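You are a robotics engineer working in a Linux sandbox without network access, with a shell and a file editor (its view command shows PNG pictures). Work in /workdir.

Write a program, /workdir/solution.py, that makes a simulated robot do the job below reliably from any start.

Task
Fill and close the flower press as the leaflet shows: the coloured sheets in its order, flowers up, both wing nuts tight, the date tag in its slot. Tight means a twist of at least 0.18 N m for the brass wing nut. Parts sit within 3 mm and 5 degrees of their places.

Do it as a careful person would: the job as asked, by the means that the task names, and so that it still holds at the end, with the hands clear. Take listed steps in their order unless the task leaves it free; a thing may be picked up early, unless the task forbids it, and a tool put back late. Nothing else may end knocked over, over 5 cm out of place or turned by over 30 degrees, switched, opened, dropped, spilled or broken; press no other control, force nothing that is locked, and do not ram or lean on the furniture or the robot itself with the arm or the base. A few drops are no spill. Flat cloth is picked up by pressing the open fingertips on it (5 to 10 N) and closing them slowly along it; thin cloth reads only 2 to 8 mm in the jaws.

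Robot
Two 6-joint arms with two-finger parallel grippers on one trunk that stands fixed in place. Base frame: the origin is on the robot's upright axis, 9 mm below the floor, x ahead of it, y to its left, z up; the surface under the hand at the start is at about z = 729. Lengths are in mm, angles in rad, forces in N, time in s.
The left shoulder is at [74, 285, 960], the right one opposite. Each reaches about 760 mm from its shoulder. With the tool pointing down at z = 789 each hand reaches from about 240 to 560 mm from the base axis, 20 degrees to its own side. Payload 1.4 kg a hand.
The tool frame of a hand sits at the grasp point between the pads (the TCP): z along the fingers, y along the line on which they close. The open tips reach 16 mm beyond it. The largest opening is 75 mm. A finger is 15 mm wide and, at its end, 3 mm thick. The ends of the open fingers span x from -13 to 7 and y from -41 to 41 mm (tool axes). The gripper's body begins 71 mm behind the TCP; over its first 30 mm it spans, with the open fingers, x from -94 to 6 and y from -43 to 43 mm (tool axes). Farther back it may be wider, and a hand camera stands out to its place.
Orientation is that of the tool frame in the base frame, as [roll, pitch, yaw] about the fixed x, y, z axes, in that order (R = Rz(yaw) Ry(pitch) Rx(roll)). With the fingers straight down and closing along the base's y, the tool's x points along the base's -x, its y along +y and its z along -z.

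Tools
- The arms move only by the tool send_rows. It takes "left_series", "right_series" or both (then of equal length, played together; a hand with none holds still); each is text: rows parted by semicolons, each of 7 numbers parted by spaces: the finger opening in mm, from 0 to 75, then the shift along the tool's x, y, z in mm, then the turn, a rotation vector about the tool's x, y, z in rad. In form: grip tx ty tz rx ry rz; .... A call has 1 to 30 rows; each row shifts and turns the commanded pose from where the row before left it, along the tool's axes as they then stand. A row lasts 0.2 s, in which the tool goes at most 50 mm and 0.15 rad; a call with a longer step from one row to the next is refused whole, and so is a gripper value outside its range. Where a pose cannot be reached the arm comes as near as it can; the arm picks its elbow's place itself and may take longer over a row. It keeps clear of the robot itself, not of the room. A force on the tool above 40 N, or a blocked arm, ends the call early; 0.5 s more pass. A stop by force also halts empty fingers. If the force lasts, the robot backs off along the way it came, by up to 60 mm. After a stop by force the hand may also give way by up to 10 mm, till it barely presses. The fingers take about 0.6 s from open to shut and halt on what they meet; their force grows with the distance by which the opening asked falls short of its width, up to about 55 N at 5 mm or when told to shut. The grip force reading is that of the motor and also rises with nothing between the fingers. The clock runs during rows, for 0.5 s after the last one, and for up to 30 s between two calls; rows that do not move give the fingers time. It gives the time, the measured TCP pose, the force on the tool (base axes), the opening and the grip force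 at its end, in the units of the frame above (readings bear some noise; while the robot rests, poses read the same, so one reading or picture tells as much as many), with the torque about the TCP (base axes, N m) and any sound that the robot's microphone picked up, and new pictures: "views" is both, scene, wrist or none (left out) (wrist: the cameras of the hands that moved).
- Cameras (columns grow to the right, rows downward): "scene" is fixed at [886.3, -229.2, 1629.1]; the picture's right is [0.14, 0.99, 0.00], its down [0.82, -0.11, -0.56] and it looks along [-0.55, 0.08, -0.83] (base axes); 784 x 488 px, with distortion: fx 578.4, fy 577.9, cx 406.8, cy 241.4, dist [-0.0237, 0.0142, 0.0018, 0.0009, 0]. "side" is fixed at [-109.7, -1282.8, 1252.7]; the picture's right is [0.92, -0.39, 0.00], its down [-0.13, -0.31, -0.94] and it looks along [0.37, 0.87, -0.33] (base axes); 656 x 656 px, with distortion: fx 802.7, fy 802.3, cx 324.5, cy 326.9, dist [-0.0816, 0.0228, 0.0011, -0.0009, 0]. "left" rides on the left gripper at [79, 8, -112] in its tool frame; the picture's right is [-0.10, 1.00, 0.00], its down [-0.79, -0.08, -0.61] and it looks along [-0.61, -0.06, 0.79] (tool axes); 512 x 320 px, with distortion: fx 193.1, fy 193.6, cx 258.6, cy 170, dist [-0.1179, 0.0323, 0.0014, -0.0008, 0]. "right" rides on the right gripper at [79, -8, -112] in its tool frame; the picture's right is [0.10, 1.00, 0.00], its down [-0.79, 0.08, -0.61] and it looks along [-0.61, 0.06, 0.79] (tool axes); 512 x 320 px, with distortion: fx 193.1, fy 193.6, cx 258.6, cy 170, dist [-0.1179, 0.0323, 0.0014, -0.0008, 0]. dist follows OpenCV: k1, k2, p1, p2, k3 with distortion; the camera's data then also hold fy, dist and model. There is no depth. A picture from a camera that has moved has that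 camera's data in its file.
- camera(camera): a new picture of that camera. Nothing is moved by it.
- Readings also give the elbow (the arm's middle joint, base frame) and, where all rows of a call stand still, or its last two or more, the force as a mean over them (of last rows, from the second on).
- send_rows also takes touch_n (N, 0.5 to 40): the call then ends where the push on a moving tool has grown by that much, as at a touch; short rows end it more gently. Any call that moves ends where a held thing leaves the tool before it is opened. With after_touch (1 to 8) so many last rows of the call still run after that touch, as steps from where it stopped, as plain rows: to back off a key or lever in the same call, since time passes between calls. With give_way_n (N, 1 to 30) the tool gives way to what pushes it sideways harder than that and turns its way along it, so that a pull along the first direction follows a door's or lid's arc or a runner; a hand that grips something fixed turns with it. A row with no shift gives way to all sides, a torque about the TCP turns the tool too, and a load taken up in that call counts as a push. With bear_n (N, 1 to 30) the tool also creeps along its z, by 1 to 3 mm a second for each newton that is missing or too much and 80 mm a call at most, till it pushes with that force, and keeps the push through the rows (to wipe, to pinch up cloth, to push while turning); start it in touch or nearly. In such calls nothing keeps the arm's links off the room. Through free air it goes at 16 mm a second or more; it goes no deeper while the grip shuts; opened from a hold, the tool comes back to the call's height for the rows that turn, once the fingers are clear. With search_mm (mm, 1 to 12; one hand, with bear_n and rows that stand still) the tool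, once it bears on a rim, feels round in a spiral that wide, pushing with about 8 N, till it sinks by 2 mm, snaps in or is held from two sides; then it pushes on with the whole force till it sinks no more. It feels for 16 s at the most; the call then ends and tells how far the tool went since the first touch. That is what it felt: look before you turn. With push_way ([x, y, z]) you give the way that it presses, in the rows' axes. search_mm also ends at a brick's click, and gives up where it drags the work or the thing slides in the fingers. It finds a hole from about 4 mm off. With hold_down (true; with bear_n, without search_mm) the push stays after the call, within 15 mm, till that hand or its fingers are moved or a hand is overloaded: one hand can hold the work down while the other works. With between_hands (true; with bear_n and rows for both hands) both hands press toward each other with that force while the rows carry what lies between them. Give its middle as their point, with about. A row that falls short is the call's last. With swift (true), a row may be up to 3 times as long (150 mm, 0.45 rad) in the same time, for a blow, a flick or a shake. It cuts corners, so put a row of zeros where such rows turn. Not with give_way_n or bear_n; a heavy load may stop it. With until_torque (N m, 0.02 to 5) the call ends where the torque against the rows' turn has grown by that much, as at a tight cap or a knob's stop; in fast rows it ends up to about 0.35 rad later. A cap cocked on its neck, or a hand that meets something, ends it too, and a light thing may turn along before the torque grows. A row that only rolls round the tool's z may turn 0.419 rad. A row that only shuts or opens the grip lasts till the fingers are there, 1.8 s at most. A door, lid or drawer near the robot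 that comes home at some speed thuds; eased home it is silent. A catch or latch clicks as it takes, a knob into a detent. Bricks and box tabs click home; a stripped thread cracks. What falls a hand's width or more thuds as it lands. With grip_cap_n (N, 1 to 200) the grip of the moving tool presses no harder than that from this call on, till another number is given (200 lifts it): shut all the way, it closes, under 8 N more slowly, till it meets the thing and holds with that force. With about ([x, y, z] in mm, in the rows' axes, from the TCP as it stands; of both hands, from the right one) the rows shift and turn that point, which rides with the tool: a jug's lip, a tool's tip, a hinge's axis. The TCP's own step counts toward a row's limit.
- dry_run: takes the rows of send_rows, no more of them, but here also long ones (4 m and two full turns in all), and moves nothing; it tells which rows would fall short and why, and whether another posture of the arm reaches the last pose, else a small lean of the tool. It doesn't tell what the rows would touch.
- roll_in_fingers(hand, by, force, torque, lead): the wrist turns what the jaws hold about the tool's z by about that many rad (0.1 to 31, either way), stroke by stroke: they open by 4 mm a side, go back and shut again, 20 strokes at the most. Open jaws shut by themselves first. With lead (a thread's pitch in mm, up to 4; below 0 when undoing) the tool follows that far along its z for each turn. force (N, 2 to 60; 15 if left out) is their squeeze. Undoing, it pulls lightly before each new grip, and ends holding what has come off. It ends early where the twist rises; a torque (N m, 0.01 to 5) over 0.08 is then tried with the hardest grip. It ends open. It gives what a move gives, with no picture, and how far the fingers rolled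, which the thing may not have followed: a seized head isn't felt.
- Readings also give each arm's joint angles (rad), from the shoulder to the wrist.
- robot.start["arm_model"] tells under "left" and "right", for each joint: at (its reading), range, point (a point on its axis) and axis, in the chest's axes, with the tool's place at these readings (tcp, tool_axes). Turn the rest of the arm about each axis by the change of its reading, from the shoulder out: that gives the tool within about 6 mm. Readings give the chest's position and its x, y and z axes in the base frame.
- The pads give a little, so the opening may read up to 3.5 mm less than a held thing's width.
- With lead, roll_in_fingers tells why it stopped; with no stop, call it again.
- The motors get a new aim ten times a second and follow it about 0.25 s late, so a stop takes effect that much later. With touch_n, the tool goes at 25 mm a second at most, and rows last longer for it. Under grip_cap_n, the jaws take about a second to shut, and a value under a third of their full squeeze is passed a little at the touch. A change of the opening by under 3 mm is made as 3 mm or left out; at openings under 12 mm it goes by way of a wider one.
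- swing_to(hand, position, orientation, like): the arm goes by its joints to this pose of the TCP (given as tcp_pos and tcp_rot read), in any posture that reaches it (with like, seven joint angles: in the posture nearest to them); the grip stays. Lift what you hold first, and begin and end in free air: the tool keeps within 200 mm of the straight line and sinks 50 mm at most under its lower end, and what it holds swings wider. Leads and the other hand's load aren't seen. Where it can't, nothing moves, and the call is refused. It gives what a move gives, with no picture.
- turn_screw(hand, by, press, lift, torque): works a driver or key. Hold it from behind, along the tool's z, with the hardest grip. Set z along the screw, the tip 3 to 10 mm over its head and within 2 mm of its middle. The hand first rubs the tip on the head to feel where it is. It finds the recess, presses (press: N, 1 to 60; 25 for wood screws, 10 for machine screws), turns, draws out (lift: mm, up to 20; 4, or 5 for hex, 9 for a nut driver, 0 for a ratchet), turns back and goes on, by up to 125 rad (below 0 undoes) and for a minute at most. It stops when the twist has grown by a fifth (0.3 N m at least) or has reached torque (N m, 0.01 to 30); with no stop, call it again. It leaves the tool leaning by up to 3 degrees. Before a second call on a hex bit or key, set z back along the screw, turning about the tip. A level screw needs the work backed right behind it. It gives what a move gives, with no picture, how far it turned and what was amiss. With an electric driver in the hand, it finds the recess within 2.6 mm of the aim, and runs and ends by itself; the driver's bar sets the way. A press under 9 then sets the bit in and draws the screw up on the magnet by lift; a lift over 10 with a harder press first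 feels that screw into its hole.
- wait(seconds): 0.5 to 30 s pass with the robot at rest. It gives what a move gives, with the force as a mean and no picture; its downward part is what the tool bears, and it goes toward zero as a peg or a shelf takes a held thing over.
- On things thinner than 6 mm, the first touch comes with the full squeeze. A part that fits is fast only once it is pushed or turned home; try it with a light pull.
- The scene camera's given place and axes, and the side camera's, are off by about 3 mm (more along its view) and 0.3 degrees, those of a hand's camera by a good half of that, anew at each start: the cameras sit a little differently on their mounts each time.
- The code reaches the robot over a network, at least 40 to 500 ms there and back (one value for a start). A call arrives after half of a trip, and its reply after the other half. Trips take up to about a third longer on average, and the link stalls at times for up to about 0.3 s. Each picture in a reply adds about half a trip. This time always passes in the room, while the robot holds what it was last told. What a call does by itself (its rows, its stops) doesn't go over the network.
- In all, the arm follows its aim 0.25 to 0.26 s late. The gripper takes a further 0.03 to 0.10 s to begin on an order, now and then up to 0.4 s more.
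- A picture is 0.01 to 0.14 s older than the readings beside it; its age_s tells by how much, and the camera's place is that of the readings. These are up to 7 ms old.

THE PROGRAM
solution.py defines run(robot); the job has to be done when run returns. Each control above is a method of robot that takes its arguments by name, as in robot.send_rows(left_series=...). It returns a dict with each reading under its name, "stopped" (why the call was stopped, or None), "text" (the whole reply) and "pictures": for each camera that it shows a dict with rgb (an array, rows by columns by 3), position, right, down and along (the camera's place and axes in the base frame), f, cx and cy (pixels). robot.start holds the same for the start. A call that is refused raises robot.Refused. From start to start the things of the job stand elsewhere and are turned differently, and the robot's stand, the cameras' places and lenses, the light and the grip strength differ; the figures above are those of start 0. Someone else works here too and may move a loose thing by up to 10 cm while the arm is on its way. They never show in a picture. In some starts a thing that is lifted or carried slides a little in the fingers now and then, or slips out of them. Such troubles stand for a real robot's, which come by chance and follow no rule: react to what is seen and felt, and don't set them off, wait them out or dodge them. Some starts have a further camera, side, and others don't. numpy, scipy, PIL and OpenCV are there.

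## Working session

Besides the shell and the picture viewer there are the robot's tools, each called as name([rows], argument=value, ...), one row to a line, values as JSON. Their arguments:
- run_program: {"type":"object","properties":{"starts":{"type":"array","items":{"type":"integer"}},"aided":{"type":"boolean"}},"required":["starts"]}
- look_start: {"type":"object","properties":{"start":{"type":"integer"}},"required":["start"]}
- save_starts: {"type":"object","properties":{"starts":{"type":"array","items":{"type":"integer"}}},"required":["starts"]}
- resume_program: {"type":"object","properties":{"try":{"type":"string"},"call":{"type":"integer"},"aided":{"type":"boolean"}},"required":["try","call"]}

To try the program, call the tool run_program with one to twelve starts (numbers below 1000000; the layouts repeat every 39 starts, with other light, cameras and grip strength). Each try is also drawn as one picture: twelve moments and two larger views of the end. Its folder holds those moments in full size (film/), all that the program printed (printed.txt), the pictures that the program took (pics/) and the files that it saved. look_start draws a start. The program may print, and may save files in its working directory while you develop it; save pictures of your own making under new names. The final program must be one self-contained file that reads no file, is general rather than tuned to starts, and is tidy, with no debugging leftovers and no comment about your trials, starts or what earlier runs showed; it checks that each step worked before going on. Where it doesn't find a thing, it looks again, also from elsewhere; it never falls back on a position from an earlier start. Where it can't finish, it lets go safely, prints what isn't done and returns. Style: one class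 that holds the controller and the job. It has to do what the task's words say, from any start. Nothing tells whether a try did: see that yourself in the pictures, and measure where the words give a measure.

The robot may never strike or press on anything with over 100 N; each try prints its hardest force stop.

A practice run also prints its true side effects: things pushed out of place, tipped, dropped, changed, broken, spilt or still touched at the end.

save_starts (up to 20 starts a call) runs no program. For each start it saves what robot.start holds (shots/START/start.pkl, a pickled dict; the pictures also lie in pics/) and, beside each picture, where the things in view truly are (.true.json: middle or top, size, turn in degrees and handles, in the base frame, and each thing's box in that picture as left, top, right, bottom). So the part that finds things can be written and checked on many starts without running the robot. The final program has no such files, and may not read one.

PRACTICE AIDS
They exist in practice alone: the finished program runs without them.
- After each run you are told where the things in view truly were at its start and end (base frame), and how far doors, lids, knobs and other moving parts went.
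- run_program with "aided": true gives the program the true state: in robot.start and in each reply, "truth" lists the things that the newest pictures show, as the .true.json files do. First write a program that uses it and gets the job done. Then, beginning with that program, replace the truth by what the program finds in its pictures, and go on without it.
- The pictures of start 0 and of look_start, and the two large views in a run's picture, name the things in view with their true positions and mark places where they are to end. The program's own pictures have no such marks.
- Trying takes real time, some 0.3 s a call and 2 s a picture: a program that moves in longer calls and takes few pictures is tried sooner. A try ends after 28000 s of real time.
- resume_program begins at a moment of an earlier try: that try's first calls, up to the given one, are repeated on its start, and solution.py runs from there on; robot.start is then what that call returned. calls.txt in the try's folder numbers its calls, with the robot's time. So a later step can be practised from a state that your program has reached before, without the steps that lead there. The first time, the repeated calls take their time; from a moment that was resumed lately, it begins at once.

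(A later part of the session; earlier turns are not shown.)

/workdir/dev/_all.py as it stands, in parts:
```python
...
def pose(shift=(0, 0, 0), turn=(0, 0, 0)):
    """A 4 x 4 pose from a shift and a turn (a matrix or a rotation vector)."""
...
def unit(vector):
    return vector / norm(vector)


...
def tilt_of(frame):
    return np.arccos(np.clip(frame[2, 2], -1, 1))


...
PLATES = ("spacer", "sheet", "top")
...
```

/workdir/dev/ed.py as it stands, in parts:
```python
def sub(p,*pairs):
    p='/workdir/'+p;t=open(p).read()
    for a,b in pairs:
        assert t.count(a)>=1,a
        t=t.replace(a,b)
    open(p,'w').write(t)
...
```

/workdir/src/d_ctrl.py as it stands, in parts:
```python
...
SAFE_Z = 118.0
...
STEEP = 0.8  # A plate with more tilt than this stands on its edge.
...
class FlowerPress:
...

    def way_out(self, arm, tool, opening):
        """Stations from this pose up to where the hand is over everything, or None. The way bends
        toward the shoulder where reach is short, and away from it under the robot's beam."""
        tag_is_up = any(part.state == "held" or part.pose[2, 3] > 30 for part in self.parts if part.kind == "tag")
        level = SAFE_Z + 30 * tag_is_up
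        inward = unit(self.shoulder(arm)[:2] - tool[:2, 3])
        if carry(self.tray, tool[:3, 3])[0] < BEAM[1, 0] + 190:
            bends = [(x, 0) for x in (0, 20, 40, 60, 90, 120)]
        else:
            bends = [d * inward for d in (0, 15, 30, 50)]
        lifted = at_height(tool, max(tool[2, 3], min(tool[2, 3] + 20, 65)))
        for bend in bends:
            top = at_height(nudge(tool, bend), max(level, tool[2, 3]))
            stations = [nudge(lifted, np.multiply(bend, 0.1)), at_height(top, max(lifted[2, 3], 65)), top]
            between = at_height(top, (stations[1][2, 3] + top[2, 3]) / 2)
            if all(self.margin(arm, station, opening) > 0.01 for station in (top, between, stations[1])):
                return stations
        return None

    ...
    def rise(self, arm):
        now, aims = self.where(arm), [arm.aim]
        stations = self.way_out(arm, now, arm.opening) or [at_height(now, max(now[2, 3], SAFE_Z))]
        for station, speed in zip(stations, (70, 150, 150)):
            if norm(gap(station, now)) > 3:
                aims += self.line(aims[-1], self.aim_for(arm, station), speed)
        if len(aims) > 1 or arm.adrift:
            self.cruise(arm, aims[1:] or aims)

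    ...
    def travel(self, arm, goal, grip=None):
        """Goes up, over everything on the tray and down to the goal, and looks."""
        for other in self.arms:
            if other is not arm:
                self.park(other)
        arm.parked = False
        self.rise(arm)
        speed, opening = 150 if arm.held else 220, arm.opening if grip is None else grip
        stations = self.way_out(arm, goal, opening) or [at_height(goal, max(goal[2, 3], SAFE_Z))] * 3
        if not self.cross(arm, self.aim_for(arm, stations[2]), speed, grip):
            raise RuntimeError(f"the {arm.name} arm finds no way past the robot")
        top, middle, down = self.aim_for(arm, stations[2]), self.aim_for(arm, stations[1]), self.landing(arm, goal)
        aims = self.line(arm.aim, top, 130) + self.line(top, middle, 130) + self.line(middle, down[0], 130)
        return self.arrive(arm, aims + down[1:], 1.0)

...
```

```bash
cd /workdir/dev; cat > /tmp/e.py <<'E'
from ed import *
sub('src/d_ctrl.py',
('''    def way_out(self, arm, tool, opening):
''','''    def safe_level(self):
        """The height at which a hand passes over everything, also with a tall thing held or on the press."""
        up = (part for part in self.parts if part.state == "held" or part.pose[2, 3] > 30)
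        return SAFE_Z + 30 * any(p.kind == "tag" or (p.kind in PLATES and tilt_of(p.pose) > STEEP) for p in up)

    def way_out(self, arm, tool, opening):
'''),
('''        tag_is_up = any(part.state == "held" or part.pose[2, 3] > 30 for part in self.parts if part.kind == "tag")
        level = SAFE_Z + 30 * tag_is_up
        inward = unit(''','''        level, inward = self.safe_level(), unit('''),
('max(now[2, 3], SAFE_Z))]','max(now[2, 3], self.safe_level()))]'),
('max(goal[2, 3], SAFE_Z))] * 3','max(goal[2, 3], self.safe_level()))] * 3'))
E
PYTHONPATH=.:$PYTHONPATH python3 /tmp/e.py; cd ..; grep -n "SAFE_Z\|def tilt_of" -A1 src/*.py; awk 'length>120' src/*.py; cat src/e_look.py; sed -n 284,290p runs/050_start5067/calls.txt | cut -c1-150
```

```text
src/a_geom.py:52:def tilt_of(frame):
src/a_geom.py-53-    return np.arccos(np.clip(frame[2, 2], -1, 1))
--
src/d_ctrl.py:6:SAFE_Z = 118.0
src/d_ctrl.py-7-# Where a loose part can be: on or beside the tray, or on the press.
--
src/d_ctrl.py:151:        return SAFE_Z + 30 * any(p.kind == "tag" or (p.kind in PLATES and tilt_of(p.pose) > STEEP) for p in up)
src/d_ctrl.py-152-

    # ------------------------------------------------------------ looking

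    def in_view(self, view, edges, but=None):
        """Those of the edges that nothing hides."""
        for frame, box in ((np.eye(4), TAG_HOLDER), (inv(self.tray) @ self.chest, BEAM + [[-6], [6]])):
            edges = edges[~hidden_by(view.pose[:3, 3], edges[:, :3], frame, *box)]
        for part in self.parts:
            if part is not but and part.state != "lost" and len(edges):
                margin = (3, 3, 2) if part.state == "held" else (5, 2, 0) if part.state == "placed" else (2, 2, 0)
                edges = edges[~hidden_by(view.pose[:3, 3], edges[:, :3], part.pose,
                                         part.low - margin + (0, 0, 0.3), part.high + margin)]
        return edges

    def edges_of(self, view, part):
        if len(part.edges) and tilt_of(part.pose) < STEEP:
            return self.in_view(view, carry_edges(part.pose, part.edges), part)
        pieces = part.pieces
        if part.kind == "tag":
            spine = np.outer(np.arange(0, 20, 0.5), (0, 0, 1))
            sunk = spine[np.argmax(self.room(carry(part.pose, spine), part) > 0.3), 2]
            pieces = [np.maximum(pieces[0], (-np.inf, -np.inf, sunk))]
        return self.in_view(view, outline(view, part.pose, pieces, part.colour), part)

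    def landmarks(self, view):
        still = [part for part in self.parts if part.state in ("loose", "placed") and len(part.edges)]
        return [(view, np.vstack([self.in_view(view, self.fixed)] + [self.edges_of(view, part) for part in still]))]

    def place_view(self, arm, view):
        view.tool = self.where(arm)
        view.pose = view.tool @ arm.mount
        if arm.held:
            arm.held.pose = view.tool @ arm.hold

    def look(self, arm):
        """Takes a picture with a hand's camera and corrects the hand's pose by it."""
        view = view_of(self.robot.camera(camera=arm.name)["pictures"][arm.name])
        arm.read, view.opening = view.pose @ inv(arm.told_mount), arm.opening
        self.place_view(arm, view)
        blank_hand(view, view.tool, arm.opening, 7 if arm.mount is arm.told_mount else 2)
        arm.grey = balance(view, self.in_view(view, bare_tray()), arm.grey)
        terms = self.error_map(arm, arm.joints)
        doubt = terms @ arm.doubt @ terms.T
        sights, pivot = self.landmarks(view), view.tool[:3, 3]
        fit = fit_edges(sights, pivot, 9 * doubt)
        if fit.share < 0.8:
            wide = doubt + np.diag([3, 3, 3, 0.015, 0.015, 0.015]) ** 2
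            start = best_start(sights, pivot, self.random.multivariate_normal(np.zeros(6), wide, 8000), 60)
            other = fit_edges(sights, pivot, 9 * wide, (10, 6, 4, 2.5, 2, 2), start)
            fit = other if other.share > fit.share + 0.15 else fit
        view.sure = fit.share > 0.65 and fit.found > 30
        if view.sure:
            noise = fit.covariance + np.diag([0.1, 0.1, 0.15, 0.001, 0.001, 0.0005]) ** 2
            gain = arm.doubt @ terms.T @ inv(doubt + noise)
            arm.error = arm.error + gain @ gap(inv(fit.motion) @ view.tool, view.tool)
            arm.doubt = arm.doubt - gain @ terms @ arm.doubt
            self.place_view(arm, view)
        return view

    def overviews(self):
        """Views of the fixed cameras, with the arms out of the way."""
        for arm in self.arms:
            self.park(arm)
        for name in self.fixed_cameras:
            view = view_of(self.robot.camera(camera=name)["pictures"][name])
            view.pose = inv(self.tray) @ view.pose
            balance(view)
            fit = fit_edges(self.landmarks(view), np.zeros(3), (5, 5, 5, 0.005, 0.005, 0.005))
            view.pose = inv(fit.motion) @ view.pose
            yield view

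    @staticmethod
    def calibrate(arm, views):
        """Finds how the camera sits on the hand from the fingers' outline. Returns whether it could."""
        sights = [(SimpleNamespace(**{**vars(view), "pose": arm.mount, "free": np.ones_like(view.free)}),
                   finger_edges(view.opening)) for view in views]
        fit = fit_edges(sights, np.zeros(3), (2, 2, 2, 1e-4, 1e-4, 1e-4), (8, 6, 4, 2.5, 2, 2))
        if fit.share < 0.3:
            return False
        arm.mount = inv(fit.motion) @ arm.mount
        arm.error[6:9] += fit.step[:3]
        return True

    def refit(self, part, views, spread, wide=False, least=0.6):
        """Moves a part onto its edges in the views, if enough of them are there. Returns their
        share, or else 0."""
        before, start = part.pose, np.zeros(6)
        spread = np.diag(np.square(spread)) if np.ndim(spread) == 1 else spread
        for reaches in ((5, 3.5, 2.5, 2), (2, 2))[:2 if wide else 1]:
            sights, pivot = [(view, self.edges_of(view, part)) for view in views], middle_of(part)
            if wide and part.pose is before:
                start = best_start(sights, pivot, self.random.multivariate_normal(start, spread, 4000), 40)
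            fit, start = fit_edges(sights, pivot, spread, reaches, start), np.zeros(6)
            part.pose = fit.motion @ part.pose
        if fit.share > (0.42 if part.kind == "nut" else least) and fit.found > 8:
            return fit.share
        part.pose = before
        return 0

    def follow(self, part, view, steady, loose):
        """Refits a part within the steady spread, or within the loose one where that fits far better."""
        expected = part.pose
        near = self.refit(part, [view], steady, least=0.35 if part.state == "held" else 0.6), part.pose
        part.pose = expected
        far = self.refit(part, [view], loose, wide=True) - {"tag": 0.3, "nut": 0.2}.get(part.kind, 0.12), part.pose
        share, part.pose = max(near, far, key=lambda fit: fit[0])
        return share > 0

    def watch(self, arm, view):
        """Checks that the hand still has its part, and follows the part if it has slid in the fingers."""
        part, axes = arm.held, np.kron(np.eye(2), view.tool[:3, :3])
        if arm.opening < 0.5 * arm.width:
            raise RuntimeError(f"the {part.name} slipped out of the fingers")
        axes[:3, 3:] = np.cross(view.tool[:3, :3].T, middle_of(part) - carry(view.tool, (0, 0, 10))).T
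        if part.colour == "brass":  # So small a part doesn't show a slide along the line of sight.
            axes[:3, 0] = unit(np.cross(axes[:3, 1], middle_of(part) - view.pose[:3, 3]))
            axes[:3, 2] = np.cross(axes[:3, 0], axes[:3, 1])
        spread = lambda *sizes: axes @ np.diag(np.square(sizes)) @ axes.T
        loose = {"nut": (2.5, 0.6, 0.5, 0.15, 0.2, 0.05), "washer": (2.5, 0.4, 0.1, 0.02, 0.15, 0.02)}.get(
            part.kind, (4, 0.4, 4, 0.02, 0.15, 0.02))
        if part.kind == "tag":
            self.refit(part, [view], spread(2.5, 0.05, 0.01, 0.001, 0.01, 0.002), wide=True)
        else:
            seen = self.follow(part, view, spread(0.12, 0.2, 0.15, 0.003, 0.01, 0.01), spread(*loose))
            if not seen and part.kind in PLATES:
                raise RuntimeError(f"the {part.name} doesn't lie in the fingers as it should")
        arm.hold = inv(view.tool) @ part.pose

    # ------------------------------------------------------------ finding the parts

    def marks(self, view, part):
        """How much each pixel speaks for the part, from -1 to 1; 0 where known things could mislead."""
        rest = SimpleNamespace(**{**vars(view), "free": view.free.copy()})
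        for other in sorted(self.parts, key=lambda other: other.pose[2, 3]):
            if other is part or other.state == "lost":
                continue
            if other.colour == part.colour:
                blank(rest, corners_of(other), 1)
            elif len(other.edges):
                if part.kind not in PLATES:
                    blank(rest, corners_of(other), 4)
                if part.kind in PLATES or other.colour == "wood":
                    face = box_points(other.high * (-1, -1, 1) + (4, 4, 0), other.high - (4, 4, 0), 20)
                    cv2.fillConvexPoly(rest.free, hull_of(view, carry(other.pose, face)), 1)
        for box in self.boxes[self.boxes[:, 1, 2] > RAIL_TOP]:
            blank(rest, box_points(*box, 99), 1)
        pixels = np.indices(view.free.shape)[::-1].reshape(2, -1).T
        over_table = on_level(view, pixels, TABLE)[:, 0].reshape(view.free.shape) > TABLE_NEAR + 2
        alike = brassiness(view.smooth) if part.colour == "brass" else likeness(view.smooth, part.colour)
        if part.kind == "tag":
            alike = np.maximum(alike, binary_fill_holes(alike > 0.5))
        return (2 * alike - 1) * rest.free * view.free * over_table

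    def traces(self, view, part):
        """Places on the table that show the part's colour over about its size, the likeliest first."""
        count, labels, stats, centres = cv2.connectedComponentsWithStats((self.marks(view, part) > 0).astype(np.uint8))
        pure = likeness(view.smooth, part.colour, 0.85 if part.colour == "brass" else 0.55) > 0.7
        cores, found = np.bincount(labels[pure], minlength=count), []
        for area, centre, core in zip(stats[1:, cv2.CC_STAT_AREA], centres[1:], cores[1:]):
            if area < 6 or core < 0.1 * area:
                continue
            ray = np.linspace(*(on_level(view, centre, z)[0] for z in (STUD_TOP, TABLE)), 50)
            pixel_width = norm(ray[-10] - view.pose[:3, 3]) / view.focal[0]
            size = area * pixel_width ** 2 / np.sort(SIZES[part.kind])[1:].prod()
            place = ray[np.argmax(self.room(ray, part) < 5)]
            on_leaflet = place[2] > 5 and carry(inv(LEAFLET), place)[0] > -6
            if 0.08 < size < 4 and min(box_distance(place, *area) for area in WORK_AREAS) < 0 and not on_leaflet:
                found.append((abs(np.log(size / 0.7)) - 3 * core / area, place))
        return [place for _, place in sorted(found, key=lambda trace: trace[0])]

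    def viewpoints(self, place, distances, count):
        """An arm and some poses of it, well apart, from which its camera sees a place."""
        for arm in sorted(self.arms, key=lambda arm: norm(self.shoulder(arm) - place)):
            way = lambda tool: unit((tool @ arm.mount)[:3, 3] - place)
            apart = lambda a, b: min(norm(way(a) - way(b)), 0.7)
            options, chosen = [], []
            for yaw, pitch, y, z in product(range(-120, 121, 30), (0, 25, -25, 45), (0, 60, -60, 140, -140), distances):
                tool = hand_down(place, rad(yaw), rad(pitch)) @ pose((-40 if y else -10, -y, -z))
                grazing = 25 * max(0.7 - way(tool)[2], 0)
                options.append((z / 40 + abs(pitch) / 25 + abs(y) / 45 + grazing + self.random.uniform(0, 0.8), tool))
            for _ in range(count):
                options.sort(key=lambda option: option[0] - sum(8 * apart(option[1], tool) for tool in chosen))
                chosen += islice((tool for _, tool in options if tool[2, 3] > place[2] + 40
                                  and self.can_work(arm, tool, 75) and self.clear(raised(tool, -8), 75)
                                  and len(self.in_view(SimpleNamespace(pose=tool @ arm.mount), place[None]))), 1)
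            if chosen:
                return arm, chosen
        return None, []

    def silhouette_poses(self, part, views, place):
        """Poses near a place at which the part covers its colour in the views, and a measure of that."""
        size, centred = norm(part.high - part.low), pose(-(part.low + part.high) / 2)
        windows = [window(view, self.marks(view, part), place, size) for view in views]
        score = lambda frame: np.mean([covered(*seen, frame, part.pieces) for seen in windows])
        turns = [turn for turn in Rotation.random(1200, random_state=0).as_matrix()
                 if part.kind not in PLATES or turn[2, 2] > 0.6 or abs(turn[2, 1]) < 0.2]
        frames, lying = [], pose(turn=(0, np.pi / 2 * (part.kind == "tag"), 0))
        for _ in range(2):
            level = max((flat(*place, yaw) @ lying @ centred for yaw in rad(np.arange(0, 360, 10))), key=score)
            for frame in [level] + sorted((pose(place, turn) @ centred for turn in turns), key=score)[-5:]:
                best, spread = score(frame), np.r_[[size / 10] * 3, [0.25 * (frame is not level)] * 2, 0.25]
                for scale in np.geomspace(1, 0.1, 200):
                    other = nudge(frame @ inv(centred), self.random.normal(0, spread * scale)) @ centred
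                    best, frame = max((best, frame), (score(other), other), key=lambda guess: guess[0])
                frames.append(frame)
            place = (max(frames, key=score) @ inv(centred))[:3, 3]
        return frames, score

    def likely_poses(self, part):
        """Poses, with their spreads, at which it is enough to find a part's edges."""
        if part.kind == "tag":
            yaw = np.pi * (part.pose[0, 0] < 0)
            return [(flat(PEG_X, 0, 0, yaw), IN_SLOT), (flat(0, 0, self.stack_top - SLOT_DEPTH, yaw), IN_SLOT)]
        if part.kind in PLATES and abs(part.pose[2, 3] - RAIL_TOP) < 4:
            return [(flat(*part.pose[:2, 3], RAIL_TOP, yaw_of(part.pose)), np.multiply(SLIDING, 1.5))]
        against_studs = [pose((7 * side, 0, self.stack_top + part.high[0]), (0, 1.4 * side, 0)) for side in (1, -1)]
        twin = flat(0, 0, 0, np.pi * (part.pose[1, 1] < 0))
        return [(frame @ twin, ON_EDGE) for frame in against_studs if part.kind in PLATES]

    def recognise(self, part, views, place):
        """Finds the part's pose where it is likely, or else near a place: first by its silhouette
        and then by its edges."""
        before, found = part.pose, []
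        for frame, spread in self.likely_poses(part):
            part.pose = frame
            if norm(middle_of(part) - place) < 45 and self.refit(part, views, spread, wide=True, least=0.8):
                part.state = "loose"
                return True
        frames, score = self.silhouette_poses(part, views, place)
        flip = about((part.low + part.high) / 2, (0, 0, 0, np.pi, 0, 0))
        for part.pose in frames + [frame @ flip for frame in frames if part.kind == "tag"]:
            if part.kind not in PLATES:
                self.ground(part, views)
            level = slope_of(part) < 0.01
            spread = np.r_[3, 3, 3 if part.kind in PLATES else 0.7, [0.01 if level else 0.2] * 2, 0.2]
            if [self.refit(part, views, spread) for _ in range(2)][-1] and self.ground(part, views):
                share = self.refit(part, views, spread * (1, 1, 0.1, 1, 1, 1) * 0.6)
                found.append((np.sqrt(share) * score(part.pose) * (1.1 if level else 1), part.pose))
        merit, frame = max(found, key=lambda guess: guess[0], default=(0, before))
        if merit < 15:
            part.pose = before
            return False
        if part.kind in PLATES + ("washer",) and frame[2, 2] < 0:
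            frame = frame @ flip
        part.pose = min((frame, frame @ flat(0, 0, 0, np.pi)), key=lambda twin: norm(gap(twin, before)[3:]))
        part.state = "loose"
        self.bed(part, views)
        return True

    def ground(self, part, views):
        """Slides a part along the line of sight till it touches something. Returns whether it does."""
        away = unit(middle_of(part) - np.mean([view.pose[:3, 3] for view in views], 0))
        for slide in np.arange(-4, 7, 0.5):
            frame = nudge(part.pose, away * slide)
            room = self.room(carry(frame, part.skin), part).min()
            if room < 0.2:
                part.pose = frame if slide > -4 else part.pose
                return room > -3.5
        return False

    def bed(self, part, views):
        """Sets a part that lies about level exactly onto what bears it."""
        body = box_points(part.pieces[0].min(0), part.pieces[0].max(0), 5)
        level = about(middle_of(part), np.r_[0, 0, 0, np.cross(facing(part), (0, 0, 1))]) @ part.pose
        foot = middle_of(part) + (carry(level, body) - middle_of(part)) * (0.7, 0.7, 1)
        drop = next((z for z in np.arange(3, -3, -0.1) if self.room(foot + (0, 0, z), part).min() <= 0), 3)
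        if drop < 3 and slope_of(part) < (0.03 if part.kind in PLATES else 0.12):
            part.pose = raised(level, drop)
            self.refit(part, views, SLIDING)

    def close_views(self, place, distances, count):
        arm, tools = self.viewpoints(place, distances, count)
        for tool in tools:
            with suppress(RuntimeError):
                yield self.travel(arm, tool, 75)

    def examine(self, part, place):
        """Looks for a part at a place from two sides, and from a third unless it is seen to lie
        level. Returns the nearest place that shows its colour."""
        sides = self.close_views(place, (90, 130) if part.kind in PLATES else (45, 80, 120), 3)
        views = list(islice(sides, 2))
        for more in chain([[]], ([view] for view in sides)):
            views += more
            traces = [trace for view in views for trace in self.traces(view, part)]
            trace = min(traces, key=lambda trace: norm(trace - place), default=place)
            if not traces or norm(trace - place) > 50 or (self.recognise(part, views, trace) and slope_of(part) < 0.01):
                break
        if part.kind == "sheet" and part.state != "lost":
            part.overturned = sum(flower_on(view, part.pose) for view in views) < 0
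        return trace

    def find(self, part, views=()):
        """Looks for a part where these views hint at it, or else at its last place; then everywhere."""
        part.state, tried = "lost", []
        places = (np.array([x, y, 10.0]) for x, y in product((-140, 110), (-130, -270, 130, 270)))
        everywhere = (view for place in places for view in self.close_views(place, (110, 150), 2))
        hints = (place for view in chain(views, self.overviews(), everywhere) for place in self.traces(view, part)[:3])
        fall = np.linspace(middle_of(part), np.r_[middle_of(part)[:2], TABLE], 60)
        for place in chain([] if views else [fall[np.argmax(self.room(fall) < 5)]], hints):
            for _ in range(3):
                if sum(weight for other, weight in tried if norm(place - other) < 15) >= 1:
                    break
                trace = self.examine(part, place)
                if part.state != "lost":
                    return
                tried.append((place, 0.4 if 0 < norm(trace - place) < 15 else 1))
                place = trace
        raise LookupError(f"the {part.name} is nowhere to be seen")
284 515.7 s send_rows
285 515.8 s camera
286 518.2 s send_rows
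287 519.3 s send_rows
288 520.2 s send_rows
289 521.1 s swing_to
290 527.3 s send_rows
```

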